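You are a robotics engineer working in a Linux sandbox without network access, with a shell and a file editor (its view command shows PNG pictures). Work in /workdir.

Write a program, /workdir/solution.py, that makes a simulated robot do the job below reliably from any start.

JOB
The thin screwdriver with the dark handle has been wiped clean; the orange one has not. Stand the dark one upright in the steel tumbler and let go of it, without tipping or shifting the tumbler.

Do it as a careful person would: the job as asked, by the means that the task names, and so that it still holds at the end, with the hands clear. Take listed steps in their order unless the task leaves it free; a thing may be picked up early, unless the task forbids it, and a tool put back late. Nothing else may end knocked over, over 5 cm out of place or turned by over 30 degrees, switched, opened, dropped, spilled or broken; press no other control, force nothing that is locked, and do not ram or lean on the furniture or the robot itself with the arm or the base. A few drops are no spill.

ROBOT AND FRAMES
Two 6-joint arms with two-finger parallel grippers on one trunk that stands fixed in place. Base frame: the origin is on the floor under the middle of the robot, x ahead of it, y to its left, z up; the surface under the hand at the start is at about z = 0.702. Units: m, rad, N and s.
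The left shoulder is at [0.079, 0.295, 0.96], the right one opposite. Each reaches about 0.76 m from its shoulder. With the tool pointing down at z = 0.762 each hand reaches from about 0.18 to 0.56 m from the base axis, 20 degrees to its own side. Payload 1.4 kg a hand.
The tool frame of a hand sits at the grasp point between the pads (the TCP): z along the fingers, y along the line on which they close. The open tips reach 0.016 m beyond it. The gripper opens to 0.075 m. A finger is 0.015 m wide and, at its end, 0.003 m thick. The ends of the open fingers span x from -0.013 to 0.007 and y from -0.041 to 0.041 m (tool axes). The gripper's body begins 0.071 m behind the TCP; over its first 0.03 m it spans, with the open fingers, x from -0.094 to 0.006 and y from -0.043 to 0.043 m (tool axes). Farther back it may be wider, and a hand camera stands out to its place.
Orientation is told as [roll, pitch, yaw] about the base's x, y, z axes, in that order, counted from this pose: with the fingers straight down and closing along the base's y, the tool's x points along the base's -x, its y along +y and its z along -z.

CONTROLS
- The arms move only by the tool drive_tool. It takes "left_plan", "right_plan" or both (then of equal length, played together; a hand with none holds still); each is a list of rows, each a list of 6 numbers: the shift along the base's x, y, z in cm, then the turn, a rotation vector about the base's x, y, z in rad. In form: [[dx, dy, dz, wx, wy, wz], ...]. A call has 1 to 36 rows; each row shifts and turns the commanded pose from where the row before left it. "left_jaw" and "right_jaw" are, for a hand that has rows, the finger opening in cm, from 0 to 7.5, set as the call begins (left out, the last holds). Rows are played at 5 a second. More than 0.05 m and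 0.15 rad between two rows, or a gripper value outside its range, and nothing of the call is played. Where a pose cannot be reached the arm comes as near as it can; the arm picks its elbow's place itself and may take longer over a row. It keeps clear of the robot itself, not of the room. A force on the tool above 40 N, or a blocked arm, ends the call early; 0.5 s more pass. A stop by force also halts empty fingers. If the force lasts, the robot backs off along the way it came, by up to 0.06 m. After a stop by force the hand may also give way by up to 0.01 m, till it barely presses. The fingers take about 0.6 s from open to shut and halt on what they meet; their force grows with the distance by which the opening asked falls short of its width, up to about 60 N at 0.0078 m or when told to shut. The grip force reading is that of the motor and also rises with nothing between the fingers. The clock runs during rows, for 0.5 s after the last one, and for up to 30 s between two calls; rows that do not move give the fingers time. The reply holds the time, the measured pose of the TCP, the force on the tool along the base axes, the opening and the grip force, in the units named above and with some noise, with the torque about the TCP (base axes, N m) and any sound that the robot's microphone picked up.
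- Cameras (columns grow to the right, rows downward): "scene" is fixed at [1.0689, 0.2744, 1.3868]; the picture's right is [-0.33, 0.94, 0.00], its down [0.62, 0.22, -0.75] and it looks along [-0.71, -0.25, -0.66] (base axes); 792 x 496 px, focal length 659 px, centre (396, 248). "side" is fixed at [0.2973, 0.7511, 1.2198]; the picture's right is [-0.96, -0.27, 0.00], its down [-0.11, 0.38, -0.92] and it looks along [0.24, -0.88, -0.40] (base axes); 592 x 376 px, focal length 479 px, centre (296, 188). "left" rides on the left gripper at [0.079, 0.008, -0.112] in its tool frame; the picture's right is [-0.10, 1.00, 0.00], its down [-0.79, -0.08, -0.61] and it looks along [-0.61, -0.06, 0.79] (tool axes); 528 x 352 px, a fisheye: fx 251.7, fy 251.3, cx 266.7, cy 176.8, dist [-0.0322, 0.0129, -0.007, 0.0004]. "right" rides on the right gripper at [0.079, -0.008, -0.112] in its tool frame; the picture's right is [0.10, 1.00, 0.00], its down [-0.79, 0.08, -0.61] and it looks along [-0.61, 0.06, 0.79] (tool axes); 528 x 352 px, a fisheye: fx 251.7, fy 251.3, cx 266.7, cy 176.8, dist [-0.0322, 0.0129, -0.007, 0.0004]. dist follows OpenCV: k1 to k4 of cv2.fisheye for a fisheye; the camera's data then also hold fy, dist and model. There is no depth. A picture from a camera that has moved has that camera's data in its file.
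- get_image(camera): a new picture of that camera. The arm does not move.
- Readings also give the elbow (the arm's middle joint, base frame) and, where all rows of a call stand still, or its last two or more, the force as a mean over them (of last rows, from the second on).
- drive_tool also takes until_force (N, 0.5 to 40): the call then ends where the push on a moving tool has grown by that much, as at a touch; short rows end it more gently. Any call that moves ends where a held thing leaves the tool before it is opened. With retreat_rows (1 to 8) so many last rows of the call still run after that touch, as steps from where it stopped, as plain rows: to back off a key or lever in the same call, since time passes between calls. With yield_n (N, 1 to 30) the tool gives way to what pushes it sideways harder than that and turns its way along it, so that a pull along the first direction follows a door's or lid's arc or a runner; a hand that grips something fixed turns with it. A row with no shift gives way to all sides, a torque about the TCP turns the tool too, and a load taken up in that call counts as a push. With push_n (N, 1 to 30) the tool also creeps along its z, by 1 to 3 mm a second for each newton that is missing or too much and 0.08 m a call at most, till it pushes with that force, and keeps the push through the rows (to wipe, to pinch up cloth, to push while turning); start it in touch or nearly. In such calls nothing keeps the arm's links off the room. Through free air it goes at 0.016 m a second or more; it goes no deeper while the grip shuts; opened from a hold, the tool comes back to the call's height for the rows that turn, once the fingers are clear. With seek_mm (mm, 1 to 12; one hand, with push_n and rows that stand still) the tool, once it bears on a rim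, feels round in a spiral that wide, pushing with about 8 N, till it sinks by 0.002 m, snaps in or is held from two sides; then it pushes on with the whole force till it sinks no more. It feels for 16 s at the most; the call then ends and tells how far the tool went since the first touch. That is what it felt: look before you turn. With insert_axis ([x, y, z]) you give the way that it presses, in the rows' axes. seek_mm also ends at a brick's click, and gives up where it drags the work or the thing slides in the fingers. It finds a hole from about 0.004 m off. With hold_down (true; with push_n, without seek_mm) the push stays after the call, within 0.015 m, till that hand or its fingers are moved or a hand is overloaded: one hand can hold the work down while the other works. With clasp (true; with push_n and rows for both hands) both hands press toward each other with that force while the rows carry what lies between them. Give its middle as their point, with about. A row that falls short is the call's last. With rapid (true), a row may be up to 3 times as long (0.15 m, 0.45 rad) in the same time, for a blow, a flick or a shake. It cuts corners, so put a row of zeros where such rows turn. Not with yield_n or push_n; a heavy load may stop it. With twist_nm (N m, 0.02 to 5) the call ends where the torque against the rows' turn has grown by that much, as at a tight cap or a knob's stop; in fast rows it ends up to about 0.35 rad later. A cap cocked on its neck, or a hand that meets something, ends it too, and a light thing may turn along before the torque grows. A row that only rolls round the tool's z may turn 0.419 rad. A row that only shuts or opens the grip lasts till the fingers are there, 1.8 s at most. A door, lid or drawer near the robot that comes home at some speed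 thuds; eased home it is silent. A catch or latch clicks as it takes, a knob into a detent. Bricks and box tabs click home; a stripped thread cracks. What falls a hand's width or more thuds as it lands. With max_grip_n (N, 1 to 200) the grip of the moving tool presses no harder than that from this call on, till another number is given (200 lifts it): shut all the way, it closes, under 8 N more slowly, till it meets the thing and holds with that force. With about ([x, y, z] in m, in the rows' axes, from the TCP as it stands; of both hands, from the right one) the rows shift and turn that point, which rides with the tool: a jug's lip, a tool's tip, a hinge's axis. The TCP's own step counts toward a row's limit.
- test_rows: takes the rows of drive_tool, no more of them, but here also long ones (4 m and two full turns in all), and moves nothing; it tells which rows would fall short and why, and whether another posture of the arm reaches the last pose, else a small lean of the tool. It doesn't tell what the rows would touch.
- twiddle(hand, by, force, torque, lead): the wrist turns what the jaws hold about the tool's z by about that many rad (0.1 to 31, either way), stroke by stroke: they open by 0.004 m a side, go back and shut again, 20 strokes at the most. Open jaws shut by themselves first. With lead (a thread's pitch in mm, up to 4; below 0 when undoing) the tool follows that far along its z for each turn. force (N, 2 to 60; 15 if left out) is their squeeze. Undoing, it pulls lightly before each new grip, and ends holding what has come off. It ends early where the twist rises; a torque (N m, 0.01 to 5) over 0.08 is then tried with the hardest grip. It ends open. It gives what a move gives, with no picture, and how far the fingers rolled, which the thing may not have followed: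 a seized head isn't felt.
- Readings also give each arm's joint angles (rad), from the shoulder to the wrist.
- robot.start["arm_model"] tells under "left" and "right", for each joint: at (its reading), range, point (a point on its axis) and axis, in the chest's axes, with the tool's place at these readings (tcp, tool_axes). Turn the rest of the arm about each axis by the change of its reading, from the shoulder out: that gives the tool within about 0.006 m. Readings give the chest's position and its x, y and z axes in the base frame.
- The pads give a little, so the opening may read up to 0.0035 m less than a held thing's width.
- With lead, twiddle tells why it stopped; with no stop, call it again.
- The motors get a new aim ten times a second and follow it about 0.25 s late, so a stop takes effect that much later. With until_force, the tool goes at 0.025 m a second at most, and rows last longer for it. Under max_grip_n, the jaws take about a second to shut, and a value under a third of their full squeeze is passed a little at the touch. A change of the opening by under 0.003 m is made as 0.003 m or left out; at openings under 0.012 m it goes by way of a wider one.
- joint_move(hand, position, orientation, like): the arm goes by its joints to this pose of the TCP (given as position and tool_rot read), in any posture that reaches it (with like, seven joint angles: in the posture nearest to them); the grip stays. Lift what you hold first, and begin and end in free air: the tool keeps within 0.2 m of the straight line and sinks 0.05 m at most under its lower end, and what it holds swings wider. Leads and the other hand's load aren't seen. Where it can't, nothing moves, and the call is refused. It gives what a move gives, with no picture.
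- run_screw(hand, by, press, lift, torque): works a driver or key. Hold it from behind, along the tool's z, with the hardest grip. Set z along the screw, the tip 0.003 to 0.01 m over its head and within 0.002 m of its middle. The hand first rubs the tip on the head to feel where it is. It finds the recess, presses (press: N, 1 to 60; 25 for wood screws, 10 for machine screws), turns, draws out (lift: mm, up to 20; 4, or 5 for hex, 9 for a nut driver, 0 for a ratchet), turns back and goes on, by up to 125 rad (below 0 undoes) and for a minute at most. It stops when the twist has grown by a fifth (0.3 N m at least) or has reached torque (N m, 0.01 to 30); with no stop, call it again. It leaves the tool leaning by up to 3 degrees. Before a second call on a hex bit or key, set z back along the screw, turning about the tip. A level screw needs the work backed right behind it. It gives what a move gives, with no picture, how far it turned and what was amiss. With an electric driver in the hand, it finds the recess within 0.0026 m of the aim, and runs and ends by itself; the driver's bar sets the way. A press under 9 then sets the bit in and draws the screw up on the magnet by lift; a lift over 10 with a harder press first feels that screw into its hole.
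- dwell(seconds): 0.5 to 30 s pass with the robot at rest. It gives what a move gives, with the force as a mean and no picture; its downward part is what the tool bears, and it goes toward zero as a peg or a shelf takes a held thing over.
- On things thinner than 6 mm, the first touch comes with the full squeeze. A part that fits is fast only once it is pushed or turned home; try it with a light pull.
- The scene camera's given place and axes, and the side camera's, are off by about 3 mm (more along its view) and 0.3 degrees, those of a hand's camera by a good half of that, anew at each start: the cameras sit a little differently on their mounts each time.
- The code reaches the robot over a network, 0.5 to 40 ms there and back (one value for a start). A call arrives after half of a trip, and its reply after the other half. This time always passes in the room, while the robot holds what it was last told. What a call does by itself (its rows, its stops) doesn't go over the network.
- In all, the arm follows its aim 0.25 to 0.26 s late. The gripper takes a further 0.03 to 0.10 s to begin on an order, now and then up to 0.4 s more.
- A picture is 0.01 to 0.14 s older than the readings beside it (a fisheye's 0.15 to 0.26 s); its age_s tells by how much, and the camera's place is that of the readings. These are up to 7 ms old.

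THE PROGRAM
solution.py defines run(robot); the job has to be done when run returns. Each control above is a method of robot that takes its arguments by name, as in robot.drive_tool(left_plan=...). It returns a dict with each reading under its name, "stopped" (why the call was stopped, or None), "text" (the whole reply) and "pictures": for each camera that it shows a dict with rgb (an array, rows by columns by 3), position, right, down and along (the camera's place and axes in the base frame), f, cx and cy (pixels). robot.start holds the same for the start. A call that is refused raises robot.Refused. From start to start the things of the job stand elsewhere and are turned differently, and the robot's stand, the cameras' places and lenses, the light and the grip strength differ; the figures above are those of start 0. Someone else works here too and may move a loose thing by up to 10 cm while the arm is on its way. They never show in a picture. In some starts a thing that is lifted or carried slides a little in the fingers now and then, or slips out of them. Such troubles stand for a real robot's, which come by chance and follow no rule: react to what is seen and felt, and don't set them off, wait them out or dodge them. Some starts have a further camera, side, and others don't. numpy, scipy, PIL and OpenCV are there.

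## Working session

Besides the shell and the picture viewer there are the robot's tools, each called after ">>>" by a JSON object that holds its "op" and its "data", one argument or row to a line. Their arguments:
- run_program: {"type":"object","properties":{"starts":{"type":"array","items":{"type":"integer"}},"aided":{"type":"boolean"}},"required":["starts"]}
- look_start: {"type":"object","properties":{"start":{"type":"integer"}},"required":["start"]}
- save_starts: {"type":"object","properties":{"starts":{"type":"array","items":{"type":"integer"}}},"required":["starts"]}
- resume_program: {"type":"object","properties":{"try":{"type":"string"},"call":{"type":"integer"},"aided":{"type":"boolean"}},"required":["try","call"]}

Start 0 reads:
time: 0.0
left_position: [0.3227, 0.2275, 0.9939]
left_tool_rot: [-0.01, -0.008, -0.002]
left_force: [0.0, -0.6, -0.3]
left_moment: [-0.03, 0.0, 0.02]
left_grip_width: 0.0749
left_gripper_force: 0.0
left_joint angles: [0.229, 0.155, 0.0, 1.6, 1.375, 1.562, 0.227]
left_elbow: [0.119, 0.286, 1.2211]
right_position: [0.2658, -0.0634, 0.9933]
right_tool_rot: [-0.004, -0.005, 0.003]
right_force: [-0.1, -0.5, 0.3]
right_moment: [0.0, -0.02, -0.02]
right_grip_width: 0.0749
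right_gripper_force: 0.0
right_joint angles: [0.761, 0.278, 0.0, 1.454, 1.408, 1.578, 0.757]
right_elbow: [0.1268, -0.236, 1.214]
chest position: [0.0001, -0.0001, 0.96]
chest axes: [[1.0, 0.0002, 0.0], [-0.0002, 1.0, 0.0], [0.0, 0.0, 1.0]]
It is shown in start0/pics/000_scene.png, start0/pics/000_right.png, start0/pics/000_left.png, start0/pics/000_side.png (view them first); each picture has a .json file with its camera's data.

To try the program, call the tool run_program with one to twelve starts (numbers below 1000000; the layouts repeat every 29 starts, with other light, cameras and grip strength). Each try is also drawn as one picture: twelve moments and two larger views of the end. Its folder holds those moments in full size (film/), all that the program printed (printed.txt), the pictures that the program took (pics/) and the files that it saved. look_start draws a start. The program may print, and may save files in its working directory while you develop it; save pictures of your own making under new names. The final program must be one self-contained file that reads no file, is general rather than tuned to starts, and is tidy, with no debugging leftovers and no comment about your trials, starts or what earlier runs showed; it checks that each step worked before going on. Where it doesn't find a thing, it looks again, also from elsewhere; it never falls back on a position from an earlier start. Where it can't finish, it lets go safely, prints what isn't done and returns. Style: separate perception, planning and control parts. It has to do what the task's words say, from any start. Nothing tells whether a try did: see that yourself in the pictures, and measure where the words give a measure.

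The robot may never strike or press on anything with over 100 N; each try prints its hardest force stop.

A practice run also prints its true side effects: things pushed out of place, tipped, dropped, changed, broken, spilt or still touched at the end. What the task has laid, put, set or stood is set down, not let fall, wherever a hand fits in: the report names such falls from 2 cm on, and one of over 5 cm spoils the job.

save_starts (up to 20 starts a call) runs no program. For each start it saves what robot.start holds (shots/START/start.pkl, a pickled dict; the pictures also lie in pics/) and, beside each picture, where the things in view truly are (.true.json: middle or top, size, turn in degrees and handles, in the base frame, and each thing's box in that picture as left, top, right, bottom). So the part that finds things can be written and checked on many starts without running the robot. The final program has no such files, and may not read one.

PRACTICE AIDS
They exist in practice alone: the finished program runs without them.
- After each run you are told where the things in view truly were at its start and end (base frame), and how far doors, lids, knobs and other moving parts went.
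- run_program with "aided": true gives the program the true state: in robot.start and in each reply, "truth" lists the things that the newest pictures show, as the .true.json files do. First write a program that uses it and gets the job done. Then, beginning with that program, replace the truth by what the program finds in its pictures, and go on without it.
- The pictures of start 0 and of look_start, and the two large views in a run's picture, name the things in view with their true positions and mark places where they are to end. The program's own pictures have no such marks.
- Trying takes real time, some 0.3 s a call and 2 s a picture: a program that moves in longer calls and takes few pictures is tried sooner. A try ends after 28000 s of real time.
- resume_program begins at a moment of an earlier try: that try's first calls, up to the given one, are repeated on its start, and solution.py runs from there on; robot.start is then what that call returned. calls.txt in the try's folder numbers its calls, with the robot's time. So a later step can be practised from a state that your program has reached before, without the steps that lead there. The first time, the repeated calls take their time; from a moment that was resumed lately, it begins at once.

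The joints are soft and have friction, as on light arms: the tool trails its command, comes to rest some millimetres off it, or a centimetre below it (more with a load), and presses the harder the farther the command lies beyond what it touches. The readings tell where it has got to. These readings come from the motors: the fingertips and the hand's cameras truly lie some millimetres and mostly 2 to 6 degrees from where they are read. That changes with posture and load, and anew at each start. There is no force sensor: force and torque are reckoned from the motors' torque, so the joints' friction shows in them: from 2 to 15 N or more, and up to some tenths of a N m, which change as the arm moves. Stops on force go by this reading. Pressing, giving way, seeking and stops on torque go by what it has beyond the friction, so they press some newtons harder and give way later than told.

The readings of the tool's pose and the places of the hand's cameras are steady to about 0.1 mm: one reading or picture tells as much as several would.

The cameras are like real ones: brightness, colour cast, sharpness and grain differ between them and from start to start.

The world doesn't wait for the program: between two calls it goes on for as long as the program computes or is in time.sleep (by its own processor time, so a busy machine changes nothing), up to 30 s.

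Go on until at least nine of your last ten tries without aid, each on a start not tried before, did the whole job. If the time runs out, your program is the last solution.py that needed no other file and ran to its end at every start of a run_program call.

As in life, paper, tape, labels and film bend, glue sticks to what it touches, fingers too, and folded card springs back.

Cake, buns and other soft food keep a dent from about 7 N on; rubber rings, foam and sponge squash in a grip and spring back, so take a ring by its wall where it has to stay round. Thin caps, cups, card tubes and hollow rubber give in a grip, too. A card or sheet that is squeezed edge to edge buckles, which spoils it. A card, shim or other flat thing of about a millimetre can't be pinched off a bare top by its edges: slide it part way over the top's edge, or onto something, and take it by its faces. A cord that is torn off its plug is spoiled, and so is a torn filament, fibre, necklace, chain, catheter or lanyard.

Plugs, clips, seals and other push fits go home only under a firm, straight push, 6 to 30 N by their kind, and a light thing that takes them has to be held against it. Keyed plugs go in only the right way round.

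```bash
cd /workdir; ls -laR . | head -50; cat start0/pics/*.json; nproc; python3 -c "import cv2, scipy, numpy; print(cv2.__version__, scipy.__version__, numpy.__version__)"; python3 --version
```

```text
.:
total 16
drwxr-xr-x  4 agent agent 4096 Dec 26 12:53 .
drwxr-xr-x 22 root  root  4096 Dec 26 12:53 ..
drwxr-xr-x  2 agent agent 4096 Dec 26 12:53 pics
drwxr-xr-x  3 agent agent 4096 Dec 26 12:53 start0

./pics:
total 8
drwxr-xr-x 2 agent agent 4096 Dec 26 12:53 .
drwxr-xr-x 4 agent agent 4096 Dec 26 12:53 ..

./start0:
total 12
drwxr-xr-x 3 agent agent 4096 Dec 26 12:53 .
drwxr-xr-x 4 agent agent 4096 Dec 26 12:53 ..
drwxr-xr-x 2 agent agent 4096 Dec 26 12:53 pics

./start0/pics:
total 1432
drwxr-xr-x 2 agent agent   4096 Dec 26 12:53 .
drwxr-xr-x 3 agent agent   4096 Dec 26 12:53 ..
-rw-r--r-- 1 agent agent    274 Jan  1  1970 000_left.json
-rw-r--r-- 1 agent agent 253521 Jan  1  1970 000_left.png
-rw-r--r-- 1 agent agent    274 Jan  1  1970 000_right.json
-rw-r--r-- 1 agent agent 253948 Jan  1  1970 000_right.png
-rw-r--r-- 1 agent agent    196 Jan  1  1970 000_scene.json
-rw-r--r-- 1 agent agent 599927 Jan  1  1970 000_scene.png
-rw-r--r-- 1 agent agent    199 Jan  1  1970 000_side.json
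-rw-r--r-- 1 agent agent 329774 Jan  1  1970 000_side.png
{"position": [0.2432, 0.2365, 1.1054], "right": [0.099, 0.995, -0.0082], "down": [0.7822, -0.0726, 0.6188], "along": [0.6151, -0.0676, -0.7855], "f": 251.7, "cx": 266.7, "cy": 176.8, "fy": 251.3, "dist": [-0.0322, 0.0129, -0.007, 0.0004], "model": "fisheye", "age_s": 0.217}{"position": [0.1859, -0.0706, 1.105], "right": [-0.1016, 0.9949, -0.0037], "down": [0.7842, 0.0823, 0.6149], "along": [0.6121, 0.0596, -0.7886], "f": 251.7, "cx": 266.7, "cy": 176.8, "fy": 251.3, "dist": [-0.0322, 0.0129, -0.007, 0.0004], "model": "fisheye", "age_s": 0.21}{"position": [1.0689, 0.2744, 1.3868], "right": [-0.3329, 0.943, 0.0], "down": [0.619, 0.2185, -0.7543], "along": [-0.7113, -0.2511, -0.6565], "f": 659.4, "cx": 396.0, "cy": 248.0, "age_s": 0.056}{"position": [0.2973, 0.7511, 1.2198], "right": [-0.9639, -0.2663, 0.0], "down": [-0.1063, 0.3848, -0.9168], "along": [0.2442, -0.8837, -0.3993], "f": 479.3, "cx": 296.0, "cy": 188.0, "age_s": 0.092}2
4.12.0 1.16.1 2.3.5
Python 3.13.15
```

View /workdir/start0/pics/000_scene.png

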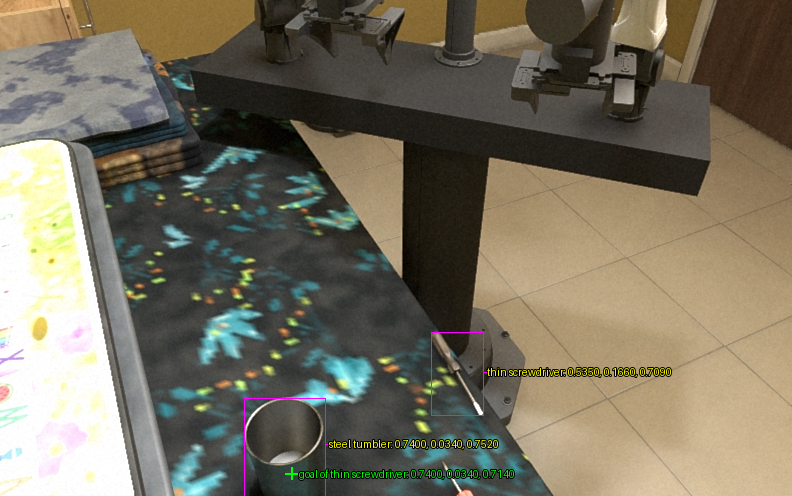

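View /workdir/start0/pics/000_right.png

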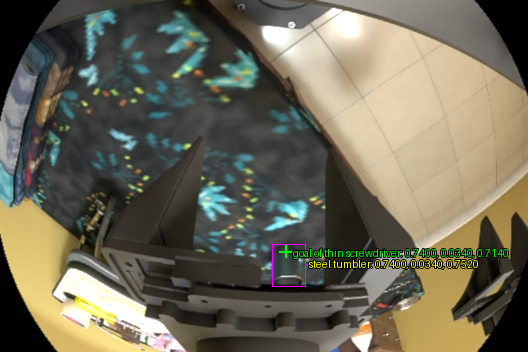

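View /workdir/start0/pics/000_left.png

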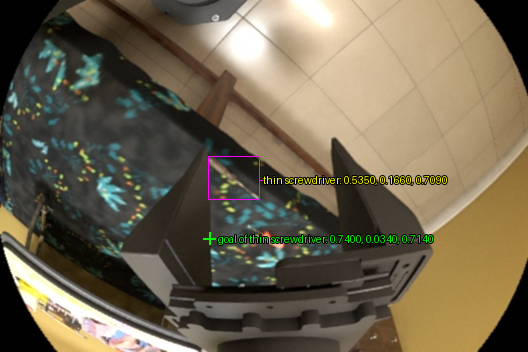

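View /workdir/start0/pics/000_side.png

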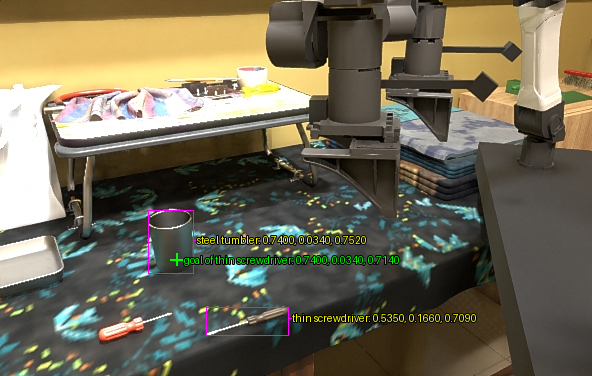

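>>> {"op": "save_starts", "data": {
  "starts": [0,1,2,3,4,5,6,7,8,9,10,11,12,13,14,15,16,17,18,19]
}}

```text
shots/0: start.pkl, pics/000_scene.true.json, pics/000_right.true.json, pics/000_left.true.json, pics/000_side.true.json
shots/1: start.pkl, pics/000_scene.true.json, pics/000_right.true.json, pics/000_left.true.json, pics/000_side.true.json
shots/2: start.pkl, pics/000_scene.true.json, pics/000_right.true.json, pics/000_left.true.json, pics/000_side.true.json
shots/3: start.pkl, pics/000_scene.true.json, pics/000_right.true.json, pics/000_left.true.json, pics/000_side.true.json
shots/4: start.pkl, pics/000_scene.true.json, pics/000_right.true.json, pics/000_left.true.json, pics/000_side.true.json
shots/5: start.pkl, pics/000_scene.true.json, pics/000_right.true.json, pics/000_left.true.json, pics/000_side.true.json
shots/6: start.pkl, pics/000_scene.true.json, pics/000_right.true.json, pics/000_left.true.json, pics/000_side.true.json
shots/7: start.pkl, pics/000_scene.true.json, pics/000_right.true.json, pics/000_left.true.json, pics/000_side.true.json
shots/8: start.pkl, pics/000_scene.true.json, pics/000_right.true.json, pics/000_left.true.json, pics/000_side.true.json
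shots/9: start.pkl, pics/000_scene.true.json, pics/000_right.true.json, pics/000_left.true.json, pics/000_side.true.json
shots/10: start.pkl, pics/000_scene.true.json, pics/000_right.true.json, pics/000_left.true.json, pics/000_side.true.json
shots/11: start.pkl, pics/000_scene.true.json, pics/000_right.true.json, pics/000_left.true.json, pics/000_side.true.json
shots/12: start.pkl, pics/000_scene.true.json, pics/000_right.true.json, pics/000_left.true.json, pics/000_side.true.json
shots/13: start.pkl, pics/000_scene.true.json, pics/000_right.true.json, pics/000_left.true.json, pics/000_side.true.json
shots/14: start.pkl, pics/000_scene.true.json, pics/000_right.true.json, pics/000_left.true.json, pics/000_side.true.json
shots/15: start.pkl, pics/000_scene.true.json, pics/000_right.true.json, pics/000_left.true.json, pics/000_side.true.json
shots/16: start.pkl, pics/000_scene.true.json, pics/000_right.true.json, pics/000_left.true.json, pics/000_side.true.json
shots/17: start.pkl, pics/000_scene.true.json, pics/000_right.true.json, pics/000_left.true.json, pics/000_side.true.json
shots/18: start.pkl, pics/000_scene.true.json, pics/000_right.true.json, pics/000_left.true.json, pics/000_side.true.json
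shots/19: start.pkl, pics/000_scene.true.json, pics/000_right.true.json, pics/000_left.true.json, pics/000_side.true.json
```

```bash
cd /workdir; ls -la shots/0 shots/0/pics; for f in shots/0/pics/*.true.json; do echo $f; cat $f; echo; done; python3 -c "
import pickle
d=pickle.load(open('shots/0/start.pkl','rb'))
for k,v in d.items():
    if k=='pictures':
        for c,p in v.items(): print(c,{kk:(vv if kk!='rgb' else vv.shape) for kk,vv in p.items()})
    else: print(k,repr(v))
"
```

```text
shots/0:
total 2912
drwxr-xr-x  3 agent agent    4096 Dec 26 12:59 .
drwxr-xr-x 22 agent agent    4096 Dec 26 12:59 ..
drwxr-xr-x  2 agent agent    4096 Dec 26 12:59 pics
-rw-r--r--  1 agent agent 2966639 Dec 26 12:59 start.pkl

shots/0/pics:
total 1520
drwxr-xr-x 2 agent agent   4096 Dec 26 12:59 .
drwxr-xr-x 3 agent agent   4096 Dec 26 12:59 ..
-rw-r--r-- 1 agent agent    274 Jan  1  1970 000_left.json
-rw-r--r-- 1 agent agent 263407 Jan  1  1970 000_left.png
-rw-r--r-- 1 agent agent    345 Jan  1  1970 000_left.true.json
-rw-r--r-- 1 agent agent    274 Jan  1  1970 000_right.json
-rw-r--r-- 1 agent agent 264530 Jan  1  1970 000_right.png
-rw-r--r-- 1 agent agent    345 Jan  1  1970 000_right.true.json
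-rw-r--r-- 1 agent agent    196 Jan  1  1970 000_scene.json
-rw-r--r-- 1 agent agent 637639 Jan  1  1970 000_scene.png
-rw-r--r-- 1 agent agent    374 Jan  1  1970 000_scene.true.json
-rw-r--r-- 1 agent agent    199 Jan  1  1970 000_side.json
-rw-r--r-- 1 agent agent 340303 Jan  1  1970 000_side.png
-rw-r--r-- 1 agent agent    374 Jan  1  1970 000_side.true.json
shots/0/pics/000_left.true.json
{"time_s": 0.0, "things": [{"name": "thin screwdriver", "centre": [0.535, 0.166, 0.709], "size": [0.14, 0.016, 0.014], "yaw": 41.0, "tilt": 0, "foot_top_z": [0.702, 0.715], "box": [208, 156, 259, 199]}, {"name": "steel tumbler", "centre": [0.74, 0.034, 0.752], "size": [0.08, 0.078, 0.1], "yaw": 122.0, "tilt": 0, "foot_top_z": [0.702, 0.802]}]}
shots/0/pics/000_right.true.json
{"time_s": 0.0, "things": [{"name": "thin screwdriver", "centre": [0.535, 0.166, 0.709], "size": [0.14, 0.016, 0.014], "yaw": 41.0, "tilt": 0, "foot_top_z": [0.702, 0.715]}, {"name": "steel tumbler", "centre": [0.74, 0.034, 0.752], "size": [0.08, 0.078, 0.1], "yaw": 122.0, "tilt": 0, "foot_top_z": [0.702, 0.802], "box": [272, 244, 305, 286]}]}
shots/0/pics/000_scene.true.json
{"time_s": 0.0, "things": [{"name": "thin screwdriver", "centre": [0.535, 0.166, 0.709], "size": [0.14, 0.016, 0.014], "yaw": 41.0, "tilt": 0, "foot_top_z": [0.702, 0.715], "box": [431, 332, 483, 415]}, {"name": "steel tumbler", "centre": [0.74, 0.034, 0.752], "size": [0.08, 0.078, 0.1], "yaw": 122.0, "tilt": 0, "foot_top_z": [0.702, 0.802], "box": [244, 398, 325, 496]}]}
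shots/0/pics/000_side.true.json
{"time_s": 0.0, "things": [{"name": "thin screwdriver", "centre": [0.535, 0.166, 0.709], "size": [0.14, 0.016, 0.014], "yaw": 41.0, "tilt": 0, "foot_top_z": [0.702, 0.715], "box": [206, 307, 288, 335]}, {"name": "steel tumbler", "centre": [0.74, 0.034, 0.752], "size": [0.08, 0.078, 0.1], "yaw": 122.0, "tilt": 0, "foot_top_z": [0.702, 0.802], "box": [148, 210, 193, 273]}]}
stopped None
text 'time: 0.0\nleft_position: [0.3227, 0.2275, 0.9939]\nleft_tool_rot: [-0.01, -0.008, -0.002]\nleft_force: [0.0, -0.6, -0.3]\nleft_moment: [-0.03, 0.0, 0.02]\nleft_grip_width: 0.0749\nleft_gripper_force: 0.0\nleft_joint angles: [0.229, 0.155, 0.0, 1.6, 1.375, 1.562, 0.227]\nleft_elbow: [0.119, 0.286, 1.2211]\nright_position: [0.2658, -0.0634, 0.9933]\nright_tool_rot: [-0.004, -0.005, 0.003]\nright_force: [-0.1, -0.5, 0.3]\nright_moment: [0.0, -0.02, -0.02]\nright_grip_width: 0.0749\nright_gripper_force: 0.0\nright_joint angles: [0.761, 0.278, 0.0, 1.454, 1.408, 1.578, 0.757]\nright_elbow: [0.1268, -0.236, 1.214]\nchest position: [0.0001, -0.0001, 0.96]\nchest axes: [[1.0, 0.0002, 0.0], [-0.0002, 1.0, 0.0], [0.0, 0.0, 1.0]]'
time 0.0
left_position [0.3227, 0.2275, 0.9939]
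left_tool_rot [-0.01, -0.008, -0.002]
left_force [0.0, -0.6, -0.3]
left_moment [-0.03, 0.0, 0.02]
left_grip_width 0.0749
left_gripper_force 0.0
left_joint angles [0.229, 0.155, 0.0, 1.6, 1.375, 1.562, 0.227]
left_elbow [0.119, 0.286, 1.2211]
right_position [0.2658, -0.0634, 0.9933]
right_tool_rot [-0.004, -0.005, 0.003]
right_force [-0.1, -0.5, 0.3]
right_moment [0.0, -0.02, -0.02]
right_grip_width 0.0749
right_gripper_force 0.0
right_joint angles [0.761, 0.278, 0.0, 1.454, 1.408, 1.578, 0.757]
right_elbow [0.1268, -0.236, 1.214]
chest position [0.0001, -0.0001, 0.96]
chest axes [[1.0, 0.0002, 0.0], [-0.0002, 1.0, 0.0], [0.0, 0.0, 1.0]]
scene {'position': array([1.0689, 0.2744, 1.3868]), 'right': array([-0.3329,  0.943 ,  0.    ]), 'down': array([ 0.619 ,  0.2185, -0.7543]), 'along': array([-0.7113, -0.2511, -0.6565]), 'f': 659.4, 'cx': 396.0, 'cy': 248.0, 'age_s': 0.056, 'rgb': (496, 792, 3)}
right {'position': array([ 0.1859, -0.0706,  1.105 ]), 'right': array([-0.1016,  0.9949, -0.0037]), 'down': array([0.7842, 0.0823, 0.6149]), 'along': array([ 0.6121,  0.0596, -0.7886]), 'f': 251.7, 'cx': 266.7, 'cy': 176.8, 'fy': 251.3, 'dist': array([-0.0322,  0.0129, -0.007 ,  0.0004]), 'model': 'fisheye', 'age_s': 0.21, 'rgb': (352, 528, 3)}
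left {'position': array([0.2432, 0.2365, 1.1054]), 'right': array([ 0.099 ,  0.995 , -0.0082]), 'down': array([ 0.7822, -0.0726,  0.6188]), 'along': array([ 0.6151, -0.0676, -0.7855]), 'f': 251.7, 'cx': 266.7, 'cy': 176.8, 'fy': 251.3, 'dist': array([-0.0322,  0.0129, -0.007 ,  0.0004]), 'model': 'fisheye', 'age_s': 0.217, 'rgb': (352, 528, 3)}
side {'position': array([0.2973, 0.7511, 1.2198]), 'right': array([-0.9639, -0.2663,  0.    ]), 'down': array([-0.1063,  0.3848, -0.9168]), 'along': array([ 0.2442, -0.8837, -0.3993]), 'f': 479.3, 'cx': 296.0, 'cy': 188.0, 'age_s': 0.092, 'rgb': (376, 592, 3)}
arm_model {'left': {'at': [0.22899, 0.15551, 0.0, 1.60099, 1.3748, 1.56277, 0.22707], 'range': [[-2.58309, 3.01942], [-1.53589, 2.05949], [0.0, 0.0], [0.03491, 3.05433], [-1.53589, 1.53589], [0.03491, 3.10669], [-2.05949, 2.05949]], 'point': [[0.06, 0.3, -0.0409], [0.0795, 0.2954, 0.0], [0.0795, 0.2954, 0.0], [0.1193, 0.2862, 0.2608], [0.3646, 0.229, 0.2746], [0.4038, 0.2199, 0.201], [0.3656, 0.2285, 0.1653]], 'axis': [[0.0, 0.0, -1.0], [0.2269, 0.9739, 0.0], [0.0, 0.0, 0.0], [0.2269, 0.9739, 0.0], [0.2269, 0.9739, 0.0], [0.9739, -0.2269, 0.0105], [-0.0084, 0.0102, 0.9999]], 'slides': [False, False, False, False, False, False, False], 'tcp': [0.3227, 0.2272, 0.0339], 'tool_axes': [[-1.0, 0.0019, -0.0085], [0.002, 0.9999, -0.0102], [0.0084, -0.0102, -0.9999]]}, 'right': {'at': [0.76079, 0.27838, 0.0, 1.45368, 1.40918, 1.57708, 0.7573], 'range': [[-2.58309, 3.01942], [-1.53589, 2.05949], [0.0, 0.0], [0.03491, 3.05433], [-1.53589, 1.53589], [0.03491, 3.10669], [-2.05949, 2.05949]], 'point': [[0.06, -0.3, -0.0409], [0.0745, -0.2862, 0.0], [0.0745, -0.2862, 0.0], [0.127, -0.2362, 0.2538], [0.3091, -0.0628, 0.2737], [0.3378, -0.0355, 0.1998], [0.3093, -0.0629, 0.1644]], 'axis': [[0.0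, 0.0, 1.0], [-0.6896, 0.7242, 0.0], [0.0, 0.0, 0.0], [-0.6896, 0.7242, 0.0], [-0.6896, 0.7242, 0.0], [-0.7242, -0.6896, -0.0005], [0.0047, -0.0042, -1.0]], 'slides': [False, False, False, False, False, False, False], 'tcp': [0.2659, -0.0636, 0.0332], 'tool_axes': [[-1.0, -0.0036, -0.0047], [-0.0036, 1.0, -0.0042], [0.0047, -0.0042, -1.0]]}}
```

>>> {"op": "save_starts", "data": {
  "starts": [20,21,22,23,24,25,26,27,28,29,30,31,32,33,34,35,36,37,38,39]
}}

```text
shots/20: start.pkl, pics/000_scene.true.json, pics/000_right.true.json, pics/000_left.true.json, pics/000_side.true.json
shots/21: start.pkl, pics/000_scene.true.json, pics/000_right.true.json, pics/000_left.true.json, pics/000_side.true.json
shots/22: start.pkl, pics/000_scene.true.json, pics/000_right.true.json, pics/000_left.true.json, pics/000_side.true.json
shots/23: start.pkl, pics/000_scene.true.json, pics/000_right.true.json, pics/000_left.true.json, pics/000_side.true.json
shots/24: start.pkl, pics/000_scene.true.json, pics/000_right.true.json, pics/000_left.true.json, pics/000_side.true.json
shots/25: start.pkl, pics/000_scene.true.json, pics/000_right.true.json, pics/000_left.true.json, pics/000_side.true.json
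shots/26: start.pkl, pics/000_scene.true.json, pics/000_right.true.json, pics/000_left.true.json, pics/000_side.true.json
shots/27: start.pkl, pics/000_scene.true.json, pics/000_right.true.json, pics/000_left.true.json, pics/000_side.true.json
shots/28: start.pkl, pics/000_scene.true.json, pics/000_right.true.json, pics/000_left.true.json, pics/000_side.true.json
shots/29: start.pkl, pics/000_scene.true.json, pics/000_right.true.json, pics/000_left.true.json, pics/000_side.true.json
shots/30: start.pkl, pics/000_scene.true.json, pics/000_right.true.json, pics/000_left.true.json, pics/000_side.true.json
shots/31: start.pkl, pics/000_scene.true.json, pics/000_right.true.json, pics/000_left.true.json, pics/000_side.true.json
shots/32: start.pkl, pics/000_scene.true.json, pics/000_right.true.json, pics/000_left.true.json, pics/000_side.true.json
shots/33: start.pkl, pics/000_scene.true.json, pics/000_right.true.json, pics/000_left.true.json, pics/000_side.true.json
shots/34: start.pkl, pics/000_scene.true.json, pics/000_right.true.json, pics/000_left.true.json, pics/000_side.true.json
shots/35: start.pkl, pics/000_scene.true.json, pics/000_right.true.json, pics/000_left.true.json, pics/000_side.true.json
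shots/36: start.pkl, pics/000_scene.true.json, pics/000_right.true.json, pics/000_left.true.json, pics/000_side.true.json
shots/37: start.pkl, pics/000_scene.true.json, pics/000_right.true.json, pics/000_left.true.json, pics/000_side.true.json
shots/38: start.pkl, pics/000_scene.true.json, pics/000_right.true.json, pics/000_left.true.json, pics/000_side.true.json
shots/39: start.pkl, pics/000_scene.true.json, pics/000_right.true.json, pics/000_left.true.json, pics/000_side.true.json
```

```bash
cd /workdir; cat > summ.py <<'E'
import pickle,json,glob,os
import numpy as np
for s in sorted(int(x) for x in os.listdir('shots')):
    d=pickle.load(open(f'shots/{s}/start.pkl','rb'))
    t=json.load(open(f'shots/{s}/pics/000_scene.true.json'))['things']
    print(s, list(d['pictures']), 'L',d['left_position'],'R',d['right_position'],'chest',d['chest position'])
    print('     cam',d['pictures']['scene']['position'], d['pictures']['scene']['f'], d['pictures']['scene']['rgb'].shape)
    for x in t: print('    ',x['name'],x['centre'],x['size'],x['yaw'],x['foot_top_z'],x.get('box'))
E
python3 summ.py
```

```text
0 ['scene', 'right', 'left', 'side'] L [0.3227, 0.2275, 0.9939] R [0.2658, -0.0634, 0.9933] chest [0.0001, -0.0001, 0.96]
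     cam [1.0689 0.2744 1.3868] 659.4 (496, 792, 3)
     thin screwdriver [0.535, 0.166, 0.709] [0.14, 0.016, 0.014] 41.0 [0.702, 0.715] [431, 332, 483, 415]
     steel tumbler [0.74, 0.034, 0.752] [0.08, 0.078, 0.1] 122.0 [0.702, 0.802] [244, 398, 325, 496]
1 ['scene', 'right', 'left', 'side'] L [0.2628, 0.0771, 0.994] R [0.2346, -0.4851, 1.0318] chest [-0.0001, -0.0001, 0.9598]
     cam [-0.1419 -0.6265  1.3759] 681.4 (496, 792, 3)
     thin screwdriver [0.566, -0.183, 0.709] [0.14, 0.016, 0.014] -160.0 [0.702, 0.715] [479, 296, 508, 352]
     steel tumbler [0.658, -0.003, 0.752] [0.08, 0.078, 0.1] 24.0 [0.702, 0.802] [418, 200, 465, 270]Traceback (most recent call last):
  File "/workdir/summ.py", line 8, in <module>
    for x in t: print('    ',x['name'],x['centre'],x['size'],x['yaw'],x['foot_top_z'],x.get('box'))
                                                   ~^^^^^^^^
KeyError: 'size'
```

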